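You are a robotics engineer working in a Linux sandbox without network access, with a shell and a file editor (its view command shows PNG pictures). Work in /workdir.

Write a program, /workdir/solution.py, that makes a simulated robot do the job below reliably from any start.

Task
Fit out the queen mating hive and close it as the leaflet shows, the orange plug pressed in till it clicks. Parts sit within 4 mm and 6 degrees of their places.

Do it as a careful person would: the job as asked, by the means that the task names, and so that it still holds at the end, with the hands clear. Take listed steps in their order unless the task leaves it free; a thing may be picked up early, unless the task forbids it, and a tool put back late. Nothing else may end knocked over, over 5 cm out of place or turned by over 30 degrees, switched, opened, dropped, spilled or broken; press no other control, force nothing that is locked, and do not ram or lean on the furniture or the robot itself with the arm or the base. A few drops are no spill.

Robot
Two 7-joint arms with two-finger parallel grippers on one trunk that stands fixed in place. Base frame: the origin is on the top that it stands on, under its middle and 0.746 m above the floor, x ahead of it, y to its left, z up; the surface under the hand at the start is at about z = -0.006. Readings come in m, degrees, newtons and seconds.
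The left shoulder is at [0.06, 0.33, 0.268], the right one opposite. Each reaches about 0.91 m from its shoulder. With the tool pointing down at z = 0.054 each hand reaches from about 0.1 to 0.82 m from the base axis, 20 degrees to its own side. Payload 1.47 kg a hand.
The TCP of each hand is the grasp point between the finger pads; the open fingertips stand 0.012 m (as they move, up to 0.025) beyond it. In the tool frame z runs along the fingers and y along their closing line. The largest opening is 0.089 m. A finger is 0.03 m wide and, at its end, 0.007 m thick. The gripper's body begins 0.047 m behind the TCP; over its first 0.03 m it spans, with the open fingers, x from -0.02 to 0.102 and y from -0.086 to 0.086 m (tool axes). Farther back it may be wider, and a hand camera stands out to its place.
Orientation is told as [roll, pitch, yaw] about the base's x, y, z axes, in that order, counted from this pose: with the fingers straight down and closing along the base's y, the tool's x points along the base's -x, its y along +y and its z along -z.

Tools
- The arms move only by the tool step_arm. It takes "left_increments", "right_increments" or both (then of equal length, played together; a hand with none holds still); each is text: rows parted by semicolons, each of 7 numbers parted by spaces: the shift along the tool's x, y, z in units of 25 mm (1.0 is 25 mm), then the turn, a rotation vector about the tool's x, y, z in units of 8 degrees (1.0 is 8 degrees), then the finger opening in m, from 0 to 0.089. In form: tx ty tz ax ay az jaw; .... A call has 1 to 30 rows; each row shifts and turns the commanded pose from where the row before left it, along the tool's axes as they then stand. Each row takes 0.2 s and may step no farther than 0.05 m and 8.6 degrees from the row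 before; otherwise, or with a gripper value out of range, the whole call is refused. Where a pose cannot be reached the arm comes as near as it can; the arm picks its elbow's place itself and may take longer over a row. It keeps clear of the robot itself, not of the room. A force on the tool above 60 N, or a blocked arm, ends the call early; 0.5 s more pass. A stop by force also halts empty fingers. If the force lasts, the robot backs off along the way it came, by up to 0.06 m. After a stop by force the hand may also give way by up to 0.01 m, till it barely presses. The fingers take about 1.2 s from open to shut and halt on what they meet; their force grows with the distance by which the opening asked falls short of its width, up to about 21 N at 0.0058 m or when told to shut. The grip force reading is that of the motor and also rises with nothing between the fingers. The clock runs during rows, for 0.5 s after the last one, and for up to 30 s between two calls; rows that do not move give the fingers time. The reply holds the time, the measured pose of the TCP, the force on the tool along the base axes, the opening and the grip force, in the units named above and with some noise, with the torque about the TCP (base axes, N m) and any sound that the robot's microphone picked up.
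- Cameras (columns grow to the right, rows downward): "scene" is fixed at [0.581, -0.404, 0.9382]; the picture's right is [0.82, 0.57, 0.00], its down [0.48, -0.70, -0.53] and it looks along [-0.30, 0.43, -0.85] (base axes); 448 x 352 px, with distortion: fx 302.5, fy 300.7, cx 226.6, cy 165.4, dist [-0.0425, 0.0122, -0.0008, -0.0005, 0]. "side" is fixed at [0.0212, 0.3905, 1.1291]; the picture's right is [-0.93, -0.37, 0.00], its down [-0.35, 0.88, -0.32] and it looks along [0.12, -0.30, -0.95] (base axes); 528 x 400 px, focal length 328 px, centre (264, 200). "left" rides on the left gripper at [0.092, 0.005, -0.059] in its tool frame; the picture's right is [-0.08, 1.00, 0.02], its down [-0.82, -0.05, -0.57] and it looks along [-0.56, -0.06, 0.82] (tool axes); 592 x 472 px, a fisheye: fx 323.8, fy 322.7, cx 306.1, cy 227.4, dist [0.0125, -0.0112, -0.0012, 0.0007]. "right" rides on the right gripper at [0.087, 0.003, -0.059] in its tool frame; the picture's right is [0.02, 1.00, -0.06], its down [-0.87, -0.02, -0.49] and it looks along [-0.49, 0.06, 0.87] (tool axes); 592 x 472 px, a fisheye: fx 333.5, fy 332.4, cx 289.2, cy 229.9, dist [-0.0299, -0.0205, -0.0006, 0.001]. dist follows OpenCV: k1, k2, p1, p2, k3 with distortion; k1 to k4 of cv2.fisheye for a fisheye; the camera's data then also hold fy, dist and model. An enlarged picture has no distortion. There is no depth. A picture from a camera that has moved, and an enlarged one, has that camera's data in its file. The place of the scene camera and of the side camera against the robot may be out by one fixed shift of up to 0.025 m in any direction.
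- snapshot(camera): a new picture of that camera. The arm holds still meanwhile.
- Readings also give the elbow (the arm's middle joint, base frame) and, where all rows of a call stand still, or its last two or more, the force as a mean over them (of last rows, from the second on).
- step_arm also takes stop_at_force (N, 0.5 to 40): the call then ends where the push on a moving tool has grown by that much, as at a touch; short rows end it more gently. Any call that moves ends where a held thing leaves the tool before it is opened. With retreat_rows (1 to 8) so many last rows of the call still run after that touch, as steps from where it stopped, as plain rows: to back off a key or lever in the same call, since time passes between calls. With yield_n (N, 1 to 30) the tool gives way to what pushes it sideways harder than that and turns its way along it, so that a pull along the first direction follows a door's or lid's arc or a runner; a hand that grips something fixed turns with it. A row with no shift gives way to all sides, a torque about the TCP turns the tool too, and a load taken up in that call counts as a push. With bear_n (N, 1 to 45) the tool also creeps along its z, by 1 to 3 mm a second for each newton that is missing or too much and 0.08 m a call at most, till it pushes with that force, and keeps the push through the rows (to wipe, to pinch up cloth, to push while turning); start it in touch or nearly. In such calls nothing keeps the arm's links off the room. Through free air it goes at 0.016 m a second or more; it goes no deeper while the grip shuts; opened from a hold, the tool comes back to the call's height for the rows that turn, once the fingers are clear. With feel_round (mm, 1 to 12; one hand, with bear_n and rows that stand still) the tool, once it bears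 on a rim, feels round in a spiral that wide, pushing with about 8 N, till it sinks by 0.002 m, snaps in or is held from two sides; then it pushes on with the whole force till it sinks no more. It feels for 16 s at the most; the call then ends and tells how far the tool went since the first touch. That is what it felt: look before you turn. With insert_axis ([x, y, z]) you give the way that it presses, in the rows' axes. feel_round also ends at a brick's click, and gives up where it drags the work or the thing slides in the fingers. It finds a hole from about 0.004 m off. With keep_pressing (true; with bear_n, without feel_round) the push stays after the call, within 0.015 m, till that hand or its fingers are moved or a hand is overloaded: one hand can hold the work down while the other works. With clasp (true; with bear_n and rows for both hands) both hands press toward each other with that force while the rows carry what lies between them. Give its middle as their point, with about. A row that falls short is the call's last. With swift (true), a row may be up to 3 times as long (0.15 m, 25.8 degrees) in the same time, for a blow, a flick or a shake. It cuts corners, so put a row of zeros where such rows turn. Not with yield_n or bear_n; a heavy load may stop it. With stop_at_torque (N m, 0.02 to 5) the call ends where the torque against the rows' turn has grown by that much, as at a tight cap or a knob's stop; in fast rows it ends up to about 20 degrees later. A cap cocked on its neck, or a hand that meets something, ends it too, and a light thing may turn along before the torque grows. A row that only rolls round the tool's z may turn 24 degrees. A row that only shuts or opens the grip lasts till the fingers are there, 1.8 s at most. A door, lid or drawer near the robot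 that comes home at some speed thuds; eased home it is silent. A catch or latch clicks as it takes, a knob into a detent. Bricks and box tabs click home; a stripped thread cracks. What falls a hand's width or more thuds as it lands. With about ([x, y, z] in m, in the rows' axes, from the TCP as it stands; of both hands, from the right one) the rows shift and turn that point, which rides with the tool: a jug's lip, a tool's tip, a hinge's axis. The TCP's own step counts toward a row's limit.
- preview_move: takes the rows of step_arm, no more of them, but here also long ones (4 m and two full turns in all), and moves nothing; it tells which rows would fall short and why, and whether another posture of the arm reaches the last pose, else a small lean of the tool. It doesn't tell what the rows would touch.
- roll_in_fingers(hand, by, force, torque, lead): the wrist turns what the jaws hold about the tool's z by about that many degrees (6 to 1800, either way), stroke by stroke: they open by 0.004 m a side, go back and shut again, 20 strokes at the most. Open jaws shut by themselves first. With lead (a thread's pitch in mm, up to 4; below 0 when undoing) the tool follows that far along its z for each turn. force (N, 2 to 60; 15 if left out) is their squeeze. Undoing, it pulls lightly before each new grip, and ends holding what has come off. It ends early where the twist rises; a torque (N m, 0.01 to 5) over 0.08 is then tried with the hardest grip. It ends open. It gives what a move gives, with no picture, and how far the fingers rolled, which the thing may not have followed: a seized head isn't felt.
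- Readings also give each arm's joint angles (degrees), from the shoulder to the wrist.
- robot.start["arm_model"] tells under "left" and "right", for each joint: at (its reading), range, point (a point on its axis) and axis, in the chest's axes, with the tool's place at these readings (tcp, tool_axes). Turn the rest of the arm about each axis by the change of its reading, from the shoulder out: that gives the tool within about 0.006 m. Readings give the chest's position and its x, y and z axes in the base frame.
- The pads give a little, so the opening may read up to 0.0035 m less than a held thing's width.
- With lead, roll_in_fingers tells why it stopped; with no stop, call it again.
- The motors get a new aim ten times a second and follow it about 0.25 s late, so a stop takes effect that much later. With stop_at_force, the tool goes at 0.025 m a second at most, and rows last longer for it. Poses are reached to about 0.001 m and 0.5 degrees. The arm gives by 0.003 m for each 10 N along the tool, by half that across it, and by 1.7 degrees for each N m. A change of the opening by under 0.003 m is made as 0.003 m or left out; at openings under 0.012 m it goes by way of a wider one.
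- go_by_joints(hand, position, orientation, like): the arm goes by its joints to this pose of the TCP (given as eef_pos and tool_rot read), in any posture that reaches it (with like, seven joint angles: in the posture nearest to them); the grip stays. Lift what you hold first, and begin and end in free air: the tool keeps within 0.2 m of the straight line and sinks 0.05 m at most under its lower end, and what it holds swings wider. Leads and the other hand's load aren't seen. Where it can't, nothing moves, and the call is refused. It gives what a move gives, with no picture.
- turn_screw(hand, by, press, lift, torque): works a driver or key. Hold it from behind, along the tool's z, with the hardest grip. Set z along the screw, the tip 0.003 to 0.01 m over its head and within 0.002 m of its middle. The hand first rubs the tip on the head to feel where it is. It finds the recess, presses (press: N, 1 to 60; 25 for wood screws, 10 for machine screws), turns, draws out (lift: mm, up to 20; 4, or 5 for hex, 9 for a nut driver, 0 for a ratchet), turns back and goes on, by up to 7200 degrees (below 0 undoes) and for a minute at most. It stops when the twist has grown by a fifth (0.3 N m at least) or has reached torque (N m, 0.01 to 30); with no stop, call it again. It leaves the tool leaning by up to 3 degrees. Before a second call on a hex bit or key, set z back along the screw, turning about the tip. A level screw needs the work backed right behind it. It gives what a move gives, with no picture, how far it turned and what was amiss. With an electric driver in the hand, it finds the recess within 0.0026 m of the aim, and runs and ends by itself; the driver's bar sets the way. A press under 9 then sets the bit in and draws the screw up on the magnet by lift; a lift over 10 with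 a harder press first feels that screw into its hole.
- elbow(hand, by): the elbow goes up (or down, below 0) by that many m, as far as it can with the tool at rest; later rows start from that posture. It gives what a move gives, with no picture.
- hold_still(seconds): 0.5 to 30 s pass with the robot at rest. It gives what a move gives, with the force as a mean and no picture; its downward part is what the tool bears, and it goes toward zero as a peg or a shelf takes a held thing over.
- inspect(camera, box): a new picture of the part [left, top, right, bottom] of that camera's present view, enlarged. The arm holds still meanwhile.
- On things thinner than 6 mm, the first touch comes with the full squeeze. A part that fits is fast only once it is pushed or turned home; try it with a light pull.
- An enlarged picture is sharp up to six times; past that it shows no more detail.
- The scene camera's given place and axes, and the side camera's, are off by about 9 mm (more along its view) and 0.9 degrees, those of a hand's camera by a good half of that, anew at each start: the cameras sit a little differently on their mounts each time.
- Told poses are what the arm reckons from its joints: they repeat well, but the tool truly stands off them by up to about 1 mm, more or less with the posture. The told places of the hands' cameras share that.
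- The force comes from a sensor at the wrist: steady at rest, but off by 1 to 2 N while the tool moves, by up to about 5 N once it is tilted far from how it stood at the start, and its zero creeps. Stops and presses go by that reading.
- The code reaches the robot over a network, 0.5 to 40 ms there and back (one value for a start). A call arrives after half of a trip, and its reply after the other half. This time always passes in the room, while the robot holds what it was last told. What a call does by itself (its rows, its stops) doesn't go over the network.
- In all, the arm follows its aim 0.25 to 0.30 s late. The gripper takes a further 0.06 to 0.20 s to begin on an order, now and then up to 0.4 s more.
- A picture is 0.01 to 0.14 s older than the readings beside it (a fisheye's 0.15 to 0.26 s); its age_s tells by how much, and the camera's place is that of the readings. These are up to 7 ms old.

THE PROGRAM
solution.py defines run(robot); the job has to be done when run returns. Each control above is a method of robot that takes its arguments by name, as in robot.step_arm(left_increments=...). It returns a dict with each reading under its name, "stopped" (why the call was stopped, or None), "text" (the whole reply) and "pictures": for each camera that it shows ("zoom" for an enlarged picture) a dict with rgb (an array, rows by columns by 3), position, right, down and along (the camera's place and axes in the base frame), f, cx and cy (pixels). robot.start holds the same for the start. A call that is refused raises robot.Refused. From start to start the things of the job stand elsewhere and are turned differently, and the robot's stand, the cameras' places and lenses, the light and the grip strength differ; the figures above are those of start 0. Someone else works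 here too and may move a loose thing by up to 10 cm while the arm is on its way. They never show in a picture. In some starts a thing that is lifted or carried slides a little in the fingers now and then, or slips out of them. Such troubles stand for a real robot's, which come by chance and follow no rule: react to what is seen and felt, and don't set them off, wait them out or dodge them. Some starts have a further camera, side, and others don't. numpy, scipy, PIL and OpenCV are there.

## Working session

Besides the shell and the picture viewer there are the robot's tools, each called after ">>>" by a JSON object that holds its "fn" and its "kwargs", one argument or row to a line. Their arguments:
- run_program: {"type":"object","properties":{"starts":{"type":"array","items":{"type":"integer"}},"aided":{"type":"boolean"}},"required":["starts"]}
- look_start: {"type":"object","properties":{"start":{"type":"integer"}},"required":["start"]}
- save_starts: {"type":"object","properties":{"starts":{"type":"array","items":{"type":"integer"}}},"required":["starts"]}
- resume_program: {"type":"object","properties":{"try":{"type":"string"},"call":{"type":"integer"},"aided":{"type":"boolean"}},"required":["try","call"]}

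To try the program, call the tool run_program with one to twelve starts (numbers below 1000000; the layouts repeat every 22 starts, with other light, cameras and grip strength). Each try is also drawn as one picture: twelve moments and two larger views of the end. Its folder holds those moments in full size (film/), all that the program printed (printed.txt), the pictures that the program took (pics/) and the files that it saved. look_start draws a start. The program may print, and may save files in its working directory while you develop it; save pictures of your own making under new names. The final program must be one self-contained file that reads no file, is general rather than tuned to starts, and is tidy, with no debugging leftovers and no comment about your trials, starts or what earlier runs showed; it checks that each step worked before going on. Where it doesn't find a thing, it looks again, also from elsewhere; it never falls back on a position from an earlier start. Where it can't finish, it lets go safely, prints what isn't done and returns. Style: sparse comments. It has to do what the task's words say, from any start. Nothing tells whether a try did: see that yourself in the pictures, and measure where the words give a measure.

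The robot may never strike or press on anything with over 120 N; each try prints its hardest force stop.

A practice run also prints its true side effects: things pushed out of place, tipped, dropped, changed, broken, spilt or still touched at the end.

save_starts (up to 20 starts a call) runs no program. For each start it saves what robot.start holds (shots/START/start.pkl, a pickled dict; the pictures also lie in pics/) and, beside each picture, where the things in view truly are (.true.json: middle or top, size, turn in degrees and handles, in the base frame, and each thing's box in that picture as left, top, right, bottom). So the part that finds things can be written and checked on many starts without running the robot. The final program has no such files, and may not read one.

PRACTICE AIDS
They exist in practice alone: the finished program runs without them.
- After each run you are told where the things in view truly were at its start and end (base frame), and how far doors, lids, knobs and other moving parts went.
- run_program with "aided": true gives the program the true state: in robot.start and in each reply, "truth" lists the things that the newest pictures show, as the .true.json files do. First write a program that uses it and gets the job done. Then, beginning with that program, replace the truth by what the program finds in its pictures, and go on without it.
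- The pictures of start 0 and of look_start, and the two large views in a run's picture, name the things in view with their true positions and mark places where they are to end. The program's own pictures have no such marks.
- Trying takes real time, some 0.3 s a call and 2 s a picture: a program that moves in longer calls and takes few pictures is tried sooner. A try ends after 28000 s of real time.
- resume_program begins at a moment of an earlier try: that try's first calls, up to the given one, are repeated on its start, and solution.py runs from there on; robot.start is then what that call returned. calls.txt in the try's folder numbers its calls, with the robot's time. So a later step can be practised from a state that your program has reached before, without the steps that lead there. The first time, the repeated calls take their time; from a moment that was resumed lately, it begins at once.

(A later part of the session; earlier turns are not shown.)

```bash
cd /workdir && ls src dev && wc -l src/*.py && cat src/a_geom.py src/b_shapes.py
```

```text
dev:
cal.pkl
cal0.pkl
cal0.py
explib.py
m_box.py
m_parts.py
m_stand.py
meas.py
mont.py
mv.sh
o.sh
o1.py
o2.py
o3.py
o_hold.py
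o_meet.py
o_plan.py
o_plug.py
o_twist.py
plotlay.py
r1.py
r2.py
r3.py
r4.py
r5.py
r6.py
r7.py
res.py
rlib.py
sub.py
t_common.py
t_len.py
t_pull.py
t_rec.py
t_res.py
t_twist.py
t_twist2.py
truth.py
tw.py
v0.py
v1.py
v10.py
v11.py
v2.py
v3.py
v4.py
v5.py
v6.py
v7.py
v8.py
v9.py
vlib.py

src:
a_geom.py
b_shapes.py
c1_view.py
c2_find.py
d_arm.py
e_bench.py
f_plan.py
g_hand.py
h_job.py
   94 src/a_geom.py
  157 src/b_shapes.py
   85 src/c1_view.py
  208 src/c2_find.py
  273 src/d_arm.py
  188 src/e_bench.py
  155 src/f_plan.py
  171 src/g_hand.py
   73 src/h_job.py
 1404 total
"""Fits out the queen mating hive and closes it, in the order of the leaflet."""
import itertools
import re
from collections import namedtuple
from contextlib import contextmanager, suppress
from functools import cache, cached_property

import cv2
import numpy as np
from scipy import linalg, ndimage, optimize
from scipy.spatial.transform import Rotation

MM = 0.001
UP = np.array([0.0, 0.0, 1.0])
FINGERS_DOWN = np.diag([-1.0, 1.0, -1.0, 1.0])


class Failed(Exception):
    """A step did not work."""


class NoWay(Failed):
    """An arm cannot get to a posture."""


class Jammed(Failed):
    """The stand's rails pinch a part."""


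class Lost(Failed):
    def __init__(self, thing, how="is not where it was"):
        super().__init__(f"the {thing.name} {how}")
        self.thing = thing


# ---------------------------------------------------------------- poses

def shift(x=0.0, y=0.0, z=0.0):
    pose = np.eye(4)
    pose[:3, 3] = x, y, z
    return pose


def turn(x=0.0, y=0.0, z=0.0):
    pose = np.eye(4)
    pose[:3, :3] = cv2.Rodrigues(np.radians([x, y, z]))[0]
    return pose


def inv(pose):
    back = np.eye(4)
    back[:3, :3] = pose[:3, :3].T
    back[:3, 3] = -pose[:3, 3] @ pose[:3, :3]
    return back


def squared(pose):
    exact = shift(*pose[:3, 3])
    exact[:3, :3] = Rotation.from_matrix(pose[:3, :3]).as_matrix()
    return exact


def carry(pose, points):
    return np.asarray(points) @ pose[:3, :3].T + pose[:3, 3]


def about(point, rotation):
    return shift(*point) @ rotation @ shift(*-np.asarray(point))


def rotvec(pose):
    return Rotation.from_matrix(pose[:3, :3]).as_rotvec(degrees=True)


def between(start, end, part):
    pose = start @ turn(*part * rotvec(inv(start) @ end))
    pose[:3, 3] += part * (end[:3, 3] - start[:3, 3])
    return pose


def heading(vector):
    return np.degrees(np.arctan2(vector[1], vector[0]))


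def lean(pose):
    return np.degrees(np.arccos(np.clip(pose[2, 2], -1, 1)))


def norm(vectors):
    return np.sqrt((np.asarray(vectors) ** 2).sum(-1))


def unit(vectors):
    return vectors / (norm(vectors)[..., None] + 1e-12)
# ---------------------------------------------------------------- shapes, in mm at nominal size

WOOD, BLUE, WHITE, GREY, BROWN, ORANGE, DARK = range(1, 8)


def mirror_x(block):
    return [block, (-block[1], -block[0], *block[2:])]


def mirror_y(block):
    return [block, (*block[:2], -block[3], -block[2], *block[4:])]


def slab(x, y, low, high, paint):
    return [(-x, x, -y, y, low, high, paint)]


def walls(inner, outer, low, high, paint):
    return (mirror_x((inner[0], outer[0], -outer[1], outer[1], low, high, paint))
            + mirror_y((-inner[0], inner[0], inner[1], outer[1], low, high, paint)))


class Shape:
    """Blocks (x0, x1, y0, y1, z0, z1, paint) and upright rounds (x, y, radius, z0, z1, paint)."""

    def __init__(self, blocks=(), rounds=()):
        self.blocks = np.array(blocks, float).reshape(-1, 7)
        self.rounds = np.array(rounds, float).reshape(-1, 6)
        hulls = [(x - r, x + r, y - r, y + r, low, high) for x, y, r, low, high, _ in rounds]
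        hulls = np.vstack([self.blocks[:, :6], np.reshape(hulls, (-1, 6))])
        self.low, self.high = hulls[:, 0::2], hulls[:, 1::2]
        self.height = self.high[:, 2].max()

    def paint(self, points):
        inside = ((points[:, None] > self.blocks[:, 0:6:2]) & (points[:, None] < self.blocks[:, 1:6:2])).all(-1)
        return (inside * self.blocks[:, 6]).max(1)

    @cached_property
    def creases(self):
        """Points along the outer edges and the borders of paints, each with its direction."""
        found = []
        for block, axis, (i, j) in itertools.product(self.blocks, range(3), np.ndindex(2, 2)):
            low, size, (along, u, v) = block[0:6:2], block[1:6:2] - block[0:6:2], np.roll(np.eye(3), -axis, 0)
            count = max(1, int(size[axis] / 3))
            points = low + size * (np.outer((np.arange(count) + 0.5) / count, along) + i * u + j * v)
            out_u, out_v = (2 * i - 1) * 0.2 * u, (2 * j - 1) * 0.2 * v
            ahead, *beside = (self.paint(points + a * out_u + b * out_v) for a, b in ((1, 1), (1, -1), (-1, 1)))
            shows = ((np.min(beside, 0) == 0) & (np.max(beside, 0) != block[6]) & (ahead != block[6]))
            found.append(np.hstack([points, np.tile(along, (count, 1))])[shows])
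        for x, y, radius, low, high, _ in self.rounds:
            angles = np.linspace(0, 2 * np.pi, int(3 * radius), endpoint=False)
            ring = np.column_stack([np.cos(angles), np.sin(angles), 0 * angles])
            found += [np.hstack([radius * ring + [x, y, z], np.cross(UP, ring)]) for z in (low, high)]
        return np.vstack(found)

    def edges(self, eye):
        found = [self.creases]
        for x, y, radius, low, high, _ in self.rounds:
            swing = np.degrees(np.arccos(min(1, radius / (norm(eye[:2] - [x, y]) + 1e-6))))
            for side in (swing, -swing):
                foot = radius * turn(z=heading(eye[:2] - [x, y]) + side)[:2, 0] + [x, y]
                found.append(np.reshape([(*foot, z, *UP) for z in np.arange(low + 1.5, high - 1, 2)], (-1, 6)))
        return np.vstack(found)

    def hides(self, eye, points):
        rays = points - eye + 1e-9
        near, far = (self.low + 0.2 - eye) / rays[:, None], (self.high - 0.2 - eye) / rays[:, None]
        enter, leave = np.minimum(near, far).max(-1), np.maximum(near, far).min(-1)
        for i, (x, y, radius, *_) in enumerate(self.rounds, len(self.blocks)):
            start, length = eye[:2] - [x, y], norm(rays[:, :2])
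            middle = -rays[:, :2] @ start / length ** 2
            half = np.sqrt(np.maximum((radius - 0.2) ** 2 - start @ start + (middle * length) ** 2, 0)) / length
            enter[:, i], leave[:, i] = np.maximum(enter[:, i], middle - half), np.minimum(leave[:, i], middle + half)
        return ((enter < leave) & (enter < 1) & (leave > 0)).any(1)


FRAME_X = (16, -18, -52, -86)
SPACERS = ((-105, -97.3), (-74.8, -63.1), (-40.9, -29.1), (-6.9, 4.8), (27, 35), (46.8, 105))
BOX = Shape(walls((111.5, 66.5), (118.4, 73.4), 12.8, 124, BLUE) + slab(118.4, 73.4, 0, 12.8, WOOD)
            + mirror_x((102.5, 111.5, -66.5, 66.5, 12.8, 118, WOOD))
            + mirror_y((-102.5, 102.5, 57.4, 66.5, 12.8, 108, WOOD))
            + [block for a, b in SPACERS for block in mirror_y((a, b, 57.4, 66.5, 108, 115.6, WOOD))
               + mirror_y((a + 2.4, b - 2.4, 57.4, 66.5, 115.6, 118, WOOD))]
            + mirror_x((118.4, 130.5, -60, 60, 86, 96, BLUE)) + [(-60, 0, -103.4, -73.4, 0, 10, WOOD)])
FEEDER = Shape(slab(25.3, 55.2, 0, 3, WHITE) + walls((22.4, 52.3), (25.3, 55.2), 3, 97, WHITE)
               + slab(22.4, 4, 3, 103, WHITE))
FLOAT = Shape(slab(20, 20, 0, 8, WOOD), [(0, 0, 6, 8, 96, WOOD)])
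EXCLUDER = Shape(slab(5, 65.5, 95, 101, WOOD) + slab(5, 56, 87, 95, WOOD) + slab(2, 56, 0, 87, GREY))
FRAME = Shape(slab(10, 65.5, 89, 95, WOOD) + slab(10, 55.7, 81, 89, WOOD) + slab(7, 52, 0, 6, WOOD)
              + mirror_y((-8.9, 8.9, 47, 52, 6, 81, WOOD)) + slab(4, 47, 6, 81, BROWN))
LID = Shape(slab(34, 65.5, 0, 8, WOOD), [(0, 0, 9.8, 8, 30, BROWN)])
CROWN = Shape(slab(75.5, 65.5, 0, 8, WOOD),
              [(-42, 0, 9.8, 8, 30, BROWN), (42, 0, 9.8, 8, 30, BROWN), (0, 0, 6, 7, 8.01, DARK)])
PLUG = Shape(rounds=[(0, 0, 2.5, 0, 6, WOOD), (0, 0, 4.7, 6, 19.6, WOOD), (0, 0, 5.5, 19.6, 29, ORANGE),
                     (0, 0, 10.8, 29, 44.5, ORANGE)])
ROOF = Shape(walls((121, 76), (129, 83.8), 0, 57.5, WHITE) + slab(130.3, 85.2, 57.5, 59.5, GREY)
             + slab(49.5, 10.3, 59.5, 82, BROWN))
BLOCK = Shape(slab(20, 19, 0, 38, WOOD))
LEAFLET = Shape(slab(216, 155, 0, 1, WHITE))
EASEL = Shape([(-214, 214, z / 1.73 - 72, 120, 0, z, WHITE) for z in range(20, 270, 40)])
STAND = Shape(mirror_x((125.5, 137, -77, 77, 0, 100, WOOD)) + mirror_y((-125.5, 125.5, 56, 69.3, 84, 100, WOOD)))
TABLE = Shape(slab(2000, 2000, -500, 0, WOOD))
UNSEEN = Shape(slab(2000, 2000, -500, 140, WOOD) + [(600, 2000, -2000, 2000, 0, 290, WOOD)])
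FULL_STAND = Shape([(x - 6, x + 6, -77, 77, 95, 100, WOOD) for x in np.linspace(-131, 131, 12)])


class Thing:
    """A shape at a pose; its host is the stand, box or arm that bears it."""

    def __init__(self, name, shape, pose, scale=1.0):
        self.name, self.shape, self.pose, self.scale = name, shape, squared(pose), scale * np.ones(3)
        self.score = self.sureness = 0.0
        self.host = None

    def put(self, pose):
        return Thing(self.name, self.shape, pose, self.scale)

    def at(self, x=0.0, y=0.0, z=0.0):
        return self.pose @ shift(*np.array([x, y, z]) * self.scale * MM)

    def world(self, points):
        return carry(self.pose, np.asarray(points) * self.scale * MM)

    def local(self, points):
        return carry(inv(self.pose), points) / (self.scale * MM)

    @property
    def middle(self):
        return self.world((0, 0, self.shape.height / 2))

    @property
    def radius(self):
        return norm(self.outline() - self.middle).max()

    @property
    def bottom(self):
        return self.world(self.shape.creases[:, :3])[:, 2].min()

    def distance(self, points):
        points = self.local(points)[..., None, :]
        gaps = np.maximum(self.shape.low - points, points - self.shape.high) * self.scale * MM
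        return (norm(np.maximum(gaps, 0)) + np.minimum(gaps.max(-1), 0)).min(-1)

    def outline(self):
        ranges = zip(self.shape.low.min(0), self.shape.high.max(0))
        return self.world(list(itertools.product(*[np.linspace(a, b, 3) for a, b in ranges])))

    def edges(self, eye, others=()):
        """The edge points that show from the eye, and their directions."""
        edges = self.shape.edges(self.local(eye))
        points, along = self.world(edges[:, :3]), edges[:, 3:] @ self.pose[:3, :3].T
        for thing in (self, *others):
            rays, towards = unit(points - eye), unit(thing.middle - eye)
            hidden = rays @ towards > (unit(thing.outline() - eye) @ towards).min()
            hidden[hidden] = thing.shape.hides(thing.local(eye), thing.local(points[hidden]))
            points, along = points[~hidden], along[~hidden]
        return points, along
```

```bash
cd /workdir && cat src/c1_view.py src/c2_find.py
```

```text
# ---------------------------------------------------------------- pictures

def camera_pose(picture):
    pose = shift(*picture["position"])
    pose[:3, :3] = np.column_stack([picture["right"], picture["down"], picture["along"]])
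    return squared(pose)


class Camera:
    """A hand's camera: where it is told to sit on the tool, and how far off that it truly sits."""

    def __init__(self, picture, tool):
        self.lens = {key: value for key, value in picture.items() if key != "rgb"}
        self.size = np.array(picture["rgb"].shape[1::-1])
        self.mount = inv(tool) @ camera_pose(picture)
        self.pose = np.eye(4)


def project(lens, points):
    if lens.get("model") == "fisheye":
        radius = norm(points[..., :2]) + 1e-12
        angle = np.minimum(np.arctan2(radius, points[..., 2]), 1.4)
        gain = angle * np.polyval([*lens["dist"][::-1], 1], angle ** 2) / radius
    else:
        gain = 1 / np.maximum(points[..., 2], 0.005)
    focal = np.array([lens["f"], lens.get("fy", lens["f"])])
    return points[..., :2] * gain[..., None] * focal + [lens["cx"] - 0.5, lens["cy"] - 0.5]


class View:
    """A picture from a hand's camera; balls are the robot's parts that may be in the way."""

    def __init__(self, camera, picture, balls):
        self.camera, self.lens, self.told = camera, picture, camera_pose(picture)
        rgb = cv2.GaussianBlur(picture["rgb"].astype(np.float32), (0, 0), 0.7)
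        self.tone = rgb + 1.5 * (rgb - rgb.mean(2, keepdims=True))
        self.sight = np.where(ndimage.minimum_filter(rgb.max(2), 7, mode="constant") > 4, 9, 0).astype(np.float32)
        centres = carry(inv(self.pose), balls[:, :3])
        angles = np.linspace(0, 2 * np.pi, 16)[:, None]
        for centre, radius in sorted(zip(centres, balls[:, 3] + 0.004), key=lambda ball: -norm(ball[0])):
            if centre[2] > 0 and norm(centre) > 1.2 * radius:
                across = unit(np.cross(centre, [0, 1, 0])) * radius / np.sqrt(1 - (radius / norm(centre)) ** 2)
                ring = centre + np.cos(angles) * across + np.sin(angles) * np.cross(unit(centre), across)
                cv2.fillConvexPoly(self.sight, project(picture, ring).astype(np.int32), norm(centre) - radius)

    @property
    def pose(self):
        return self.told @ self.camera.pose

    @property
    def eye(self):
        return self.pose[:3, 3]

    def pixels(self, points):
        return project(self.lens, carry(inv(self.pose), points)).astype(np.float32)

    def shows(self, points, pixels):
        columns, rows = np.moveaxis(np.clip(pixels, 0, np.array(self.sight.shape[::-1]) - 1).astype(int), -1, 0)
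        return self.sight[rows, columns] > norm(points - self.eye)

    def edges_near(self, thing, others, reach):
        """For each edge point in sight: its normal, the size of a pixel there, and the picture's edges beside it."""
        points, along = thing.edges(self.eye, others)
        pixels, normals = self.pixels(points), np.cross(unit(points - self.eye), along)
        keep = self.shows(points, pixels) & (norm(normals) > 0.3)
        if keep.sum() < 6:
            return None
        points, along, pixels, normals = points[keep], along[keep], pixels[keep], unit(normals[keep])
        along = unit(self.pixels(points + MM * along) - pixels)
        across = along[:, ::-1] * [1, -1]
        size = MM / ((self.pixels(points + MM * normals) - pixels) * across).sum(1)
        count = int(min(reach / np.median(np.abs(size)), 80)) + 5
        steps = np.arange(-count - 0.5, count + 1)
        lines = [cv2.remap(self.tone, (pixels[:, None] + steps[:, None] * across[:, None] + side * along[:, None])
                           .astype(np.float32), None, cv2.INTER_LINEAR, borderMode=cv2.BORDER_REPLICATE)
                 for side in (-1.5, 0, 1.5)]
        light = lines[1].mean((1, 2))[:, None] + 30
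        slope, aslant = norm(np.diff(sum(lines), axis=1)) / 3 / light, (lines[2] - lines[0])
        aslant = norm(aslant[:, 1:-2] + aslant[:, 2:-1]) / 6 / light
        before, here, after = slope[:, :-2], slope[:, 1:-1], slope[:, 2:]
        strength = np.maximum(here - 1.5 * aslant - 0.004, 0) * (here > before) * (here >= after)
        offsets = np.arange(1 - count, count) + (after - before) / np.maximum(4 * here - 2 * before - 2 * after, 1e-6)
        best = np.argsort(-strength, 1)[:, :3 + count // 6]
        strength, offsets = np.take_along_axis(strength, best, 1), np.take_along_axis(offsets, best, 1)
        return points, normals, np.abs(size), offsets * size[:, None], strength / (strength + 0.025)
# ---------------------------------------------------------------- finding things

TABLE_AREA = (-0.06, -0.8), (0.8, 0.8)
ARM_SCATTER = np.diag([0.3, 0.3, 0.3, 0.08, 0.08, 0.08]) ** 2


def nudged(thing, frame, change):
    """The thing shifted (mm) and turned (degrees) in the frame's axes, and stretched (percent) along its own."""
    pose = frame @ shift(*change[:3] * MM) @ turn(*change[3:6]) @ inv(frame) @ thing.pose
    return Thing(thing.name, thing.shape, pose, thing.scale * (1 + change[6:] / 100))


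def evidence(thing, frame, views, others, reach):
    """Per edge point: how a nudge moves it, the size of a pixel, and the offsets and strengths of nearby edges."""
    found = [edges for edges in (view.edges_near(thing, others, reach * MM) for view in views) if edges]
    if not found:
        return None
    points, normals, size = (np.concatenate([edges[i] for edges in found]) for i in range(3))
    most = max(edges[3].shape[1] for edges in found)
    offsets, strength = (np.vstack([np.pad(edges[i], ((0, 0), (0, most - edges[i].shape[1]))) for edges in found])
                         for i in (3, 4))
    push = normals @ frame[:3, :3]
    moves = np.hstack([push, np.radians(np.cross(carry(inv(frame), points) / MM, push)),
                       thing.local(points) * (normals @ thing.pose[:3, :3]) / 100])
    return moves, size / MM, offsets / MM, strength


def best_nudge(moves, size, offsets, strength, spread, reach):
    """A random search for the nudge that lays most points on edges."""
    random = np.random.default_rng(0)
    some = random.permutation(len(moves))[:400]
    slack = np.maximum(size[some], reach / 12)
    step = np.median(slack) / 2
    grid = np.arange(-reach, reach + step, step)
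    table = (strength[some, :, None] * np.exp(-0.5 * ((offsets[some, :, None] - grid) / slack[:, None, None]) ** 2))
    table = table.max(1)
    trials = np.vstack([0 * spread, random.uniform(-1, 1, (1000, 9)) * spread])
    for _ in range(7):
        cells = np.clip(np.rint((trials @ moves[some].T + reach) / step).astype(int), 0, len(grid) - 1)
        best = trials[np.argsort(-table[np.arange(len(some)), cells].sum(1))[:20]]
        noise = random.normal(size=(400, 9)) * random.choice([0, 0.1, 0.1, 0.4], (400, 9))
        trials = np.vstack([best, np.clip(np.repeat(best, 20, 0) + noise * spread, -spread, spread)])
    return best[0]


def support(moves, match, weight):
    """How well the edges bear the thing out, on the whole and on its weakest side: 0 to 1."""
    weight = weight / weight.sum()
    moves = moves / (np.sqrt(weight @ moves ** 2) + 1e-6)
    mean, floor = weight @ match, 0.1 * np.eye(9)
    weakest = linalg.eigvalsh(moves.T * weight * match @ moves + mean * floor, moves.T * weight @ moves + floor)[0]
    return (mean + weakest) / 2 * len(match) / (len(match) + 15)


def fit(thing, views, spread, others=(), frame=None):
    """Lays the thing on its edges in the views; spread is the largest nudge that it may need."""
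    frame = shift(*thing.middle) if frame is None else frame
    spread = np.pad(spread, (0, 9 - len(spread))) + 1e-4
    radius = norm(thing.outline() - frame[:3, 3]).mean() / MM
    reach = spread[:3].max() + radius * (np.radians(spread[3:6].max()) + spread[6:].max() / 200)
    total = np.zeros(9)
    for stage in range(3):
        found = evidence(thing, frame, views, others, reach)
        if found is None:
            return thing.put(thing.pose)
        moves, size, offsets, strength = found
        change = best_nudge(*found, spread, reach) if stage == 0 else np.zeros(9)
        noise = np.hypot(0.6 * size, 0.3)
        for slack in np.linspace(reach / 12, 0, 6):
            misses = offsets - (moves @ change)[:, None]
            match = strength * np.exp(-0.5 * (misses / np.hypot(noise, slack)[:, None]) ** 2)
            miss, match = np.take_along_axis(misses, match.argmax(1)[:, None], 1)[:, 0], match.max(1)
            weighted = moves.T * match / (10 * (noise ** 2 + slack ** 2))
            sureness = weighted @ moves + np.diag(4 / spread ** 2)
            change = change + np.linalg.solve(sureness, weighted @ miss - 4 * (total + change) / spread ** 2)
        thing, frame, total = nudged(thing, frame, change), frame @ shift(*change[:3] * MM), total + change
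        reach = min(reach, 4)
    thing.score, thing.sureness = support(moves, match, 1 / size), sureness
    return thing


class Plan:
    """The views laid on level planes and merged, over a patch of the table."""

    def __init__(self, views, low, high, cell):
        self.views, self.cell, self.levels = views, cell, {}
        self.grid = np.stack(np.meshgrid(*(np.arange(a, b, cell) for a, b in zip(low[:2], high[:2])), [0]), -1)[:, :, 0]

    def merged(self, height, feature):
        total, weights = 0, 0.1
        for view in self.views:
            points = self.grid + height * UP
            pixels, steep = view.pixels(points), unit(view.eye - points)[..., 2]
            blur = 0.5 * self.cell * view.lens["f"] / max(view.eye[2] - height, 0.1)
            tone = cv2.remap(cv2.GaussianBlur(view.tone, (0, 0), blur), pixels, None, cv2.INTER_LINEAR)
            weight = (view.shows(points, pixels) * steep ** 4)[..., None]
            total, weights = total + weight * feature(tone), weights + weight
        return (total / weights).astype(np.float32)

    def edges(self, height):
        """The edges at this height, each as the cosine and sine of twice its direction."""
        def directions(tone):
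            dy, dx = np.gradient(tone, axis=(0, 1)) / (tone.mean(2, keepdims=True) + 30)
            double = np.stack([(dy ** 2 - dx ** 2).sum(2), -2 * (dx * dy).sum(2)], -1)
            return double / (norm(double)[..., None] + 0.05 ** 2)

        level = round(height / self.cell)
        if level not in self.levels:
            self.levels[level] = self.merged(level * self.cell, directions)
        return self.levels[level]

    def guesses(self, thing, turns):
        """Poses of the thing, slid and turned to where its top edges match, the best first."""
        points, along = thing.edges(thing.middle + [0.001, 0.002, 30])
        points, along = points - thing.middle * [1, 1, 0], along[:, 0] + 1j * along[:, 1]
        layers, left = [], np.abs(along) > 0.9
        while len(layers) < 3 and left.sum() > 0.08 * len(points):
            near = np.abs(points[:, 2] - points[left, 2][::5, None]) < 2 * self.cell
            layers.append(near[(near & left).sum(1).argmax()] & left)
            left = left & ~layers[-1]
        half = int(norm(points[:, :2]).max() / self.cell) + 2
        angles = np.arange(*turns, min(15, 110 / half))
        best, best_angle = np.zeros((2, *self.grid.shape[:2]), np.float32)
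        for angle in angles:
            spots = np.rint(carry(turn(z=angle), points) / self.cell).astype(int) + half
            double, response = (along * np.exp(1j * np.radians(angle))) ** 2, 0
            for layer in layers:
                mask = np.zeros((2 * half + 1, 2 * half + 1, 2), np.float32)
                mask[spots[layer, 1], spots[layer, 0]] = np.column_stack([double.real, double.imag])[layer]
                edges = np.pad(self.edges(np.median(points[layer, 2])), ((half, half), (half, half), (0, 0)))
                response = response + cv2.matchTemplate(edges, mask, cv2.TM_CCORR)
            best_angle[response > best], best = angle, np.maximum(best, response)
        peaks = np.argwhere((best == ndimage.maximum_filter(best, 7)) & (best > 0))
        for row, column in sorted(peaks, key=lambda peak: -best[tuple(peak)])[:300]:
            yield shift(*self.grid[row, column]) @ turn(z=best_angle[row, column]) @ shift(*-thing.middle[:2]) @ thing.pose


def overlap(one, other, depth):
    """Whether two things would be in the same place."""
    return any(a.distance(b.world(b.shape.creases[::4, :3])).min() < -depth or a.distance(b.middle) < 0
               for a, b in ((one, other), (other, one)))


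def search(plan, thing, others, spread=(5, 5, 0, 0, 0, 5), turns=(-90, 90), count=6, allowed=None):
    """Fitted guesses, the best first; by default only such as are clear of the other things."""
    def clear(guess):
        return not any(overlap(guess, other, 2 * plan.cell) for other in others)

    looks = Thing(thing.name, FULL_STAND, thing.pose) if thing.shape is STAND else thing
    found = []
    for guess in itertools.islice(filter(allowed or clear, map(thing.put, plan.guesses(looks, turns))), count):
        views = sorted((view for view in plan.views if view.shows(guess.middle, view.pixels(guess.middle))),
                       key=lambda view: norm(view.eye - guess.middle))
        found.append(fit(guess, views[:4], spread, others))
    return sorted(found, key=lambda thing: -thing.score)


def colour(views, points):
    """The mean shares of red, green and blue at these points."""
    seen = [np.ones((1, 3))]
    for view in views:
        pixels = view.pixels(points)
        seen.append(cv2.remap(view.lens["rgb"], pixels[None], None, cv2.INTER_LINEAR)[0][view.shows(points, pixels)])
    return np.vstack(seen).sum(0) / np.vstack(seen).sum()


def orangeness(views, thing):
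    """Further evidence for a plug: the colour of its head."""
    head = list(itertools.product((-5, 5), (-5, 5), (33, 40)))
    return colour(views, thing.world(head)) @ [1, -1, 0] if thing.shape is PLUG else 0


def find_box(views):
    plan = Plan(views, *TABLE_AREA, 0.005)
    found = [box for scale in (0.96, 1.01, 1.06)
             for box in search(plan, Thing("box", BOX, shift(z=-0.005), scale), [], (8, 8, 8, 0, 0, 4, 3, 3), count=3)]
    rim = [(x, y, 124) for x in np.linspace(-115, 115, 20) for y in (-70.5, 70.5)]
    box = max(found, key=lambda box: box.score + colour(views, box.world(rim)) @ [-1, 0, 1])
    return Thing("box", BOX, box.pose, box.scale[:2].mean())


def calibrate(box, views):
    """Finds the box's place and size, and how the cameras truly sit, so that all views of it agree."""
    cameras = list(dict.fromkeys(view.camera for view in views))
    for spread in ((25, 25, 35, 1.5, 1.5, 3), (10, 10, 14, 1.5, 1.5, 2), (3, 3, 4, 1, 1, 1)):
        ways = [[fit(way, [view], spread, frame=way.at(z=110)) for view in views]
                for way in (box, box.put(box.pose @ turn(z=180)))]
        way = int(np.argmax([sum(seen.score for seen in way) for way in ways]))
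        start, scale = box.pose @ turn(z=180 * way), box.scale[0]
        sightings = [(view, inv(view.pose) @ seen.at(z=110),
                      np.linalg.inv(np.linalg.cholesky(np.linalg.inv(seen.sureness)[:6, :6] + ARM_SCATTER)))
                     for view, seen in zip(views, ways[way]) if seen.score > 0.3]

        def settle(values):
            for camera, change in zip(cameras, values[5:].reshape(-1, 6)):
                camera.pose = shift(*change[:3] * 6 * MM) @ turn(*change[3:] * 0.7)
            return Thing("box", BOX, start @ shift(*values[:3] * MM) @ turn(z=values[3]), scale + values[4] / 100)

        def misses(values):
            trial, found = settle(values), [values[5:]]
            for view, seen, weight in sightings:
                miss = inv(view.pose @ shift(*seen[:3, 3] * (trial.scale / scale - 1)) @ seen) @ trial.at(z=110)
                found.append(weight @ [*miss[:3, 3] / MM, *rotvec(miss)])
            return np.concatenate(found)

        solved = optimize.least_squares(misses, np.zeros(5 + 6 * len(cameras)), loss="soft_l1", f_scale=2)
        box = settle(solved.x)
    return box
```

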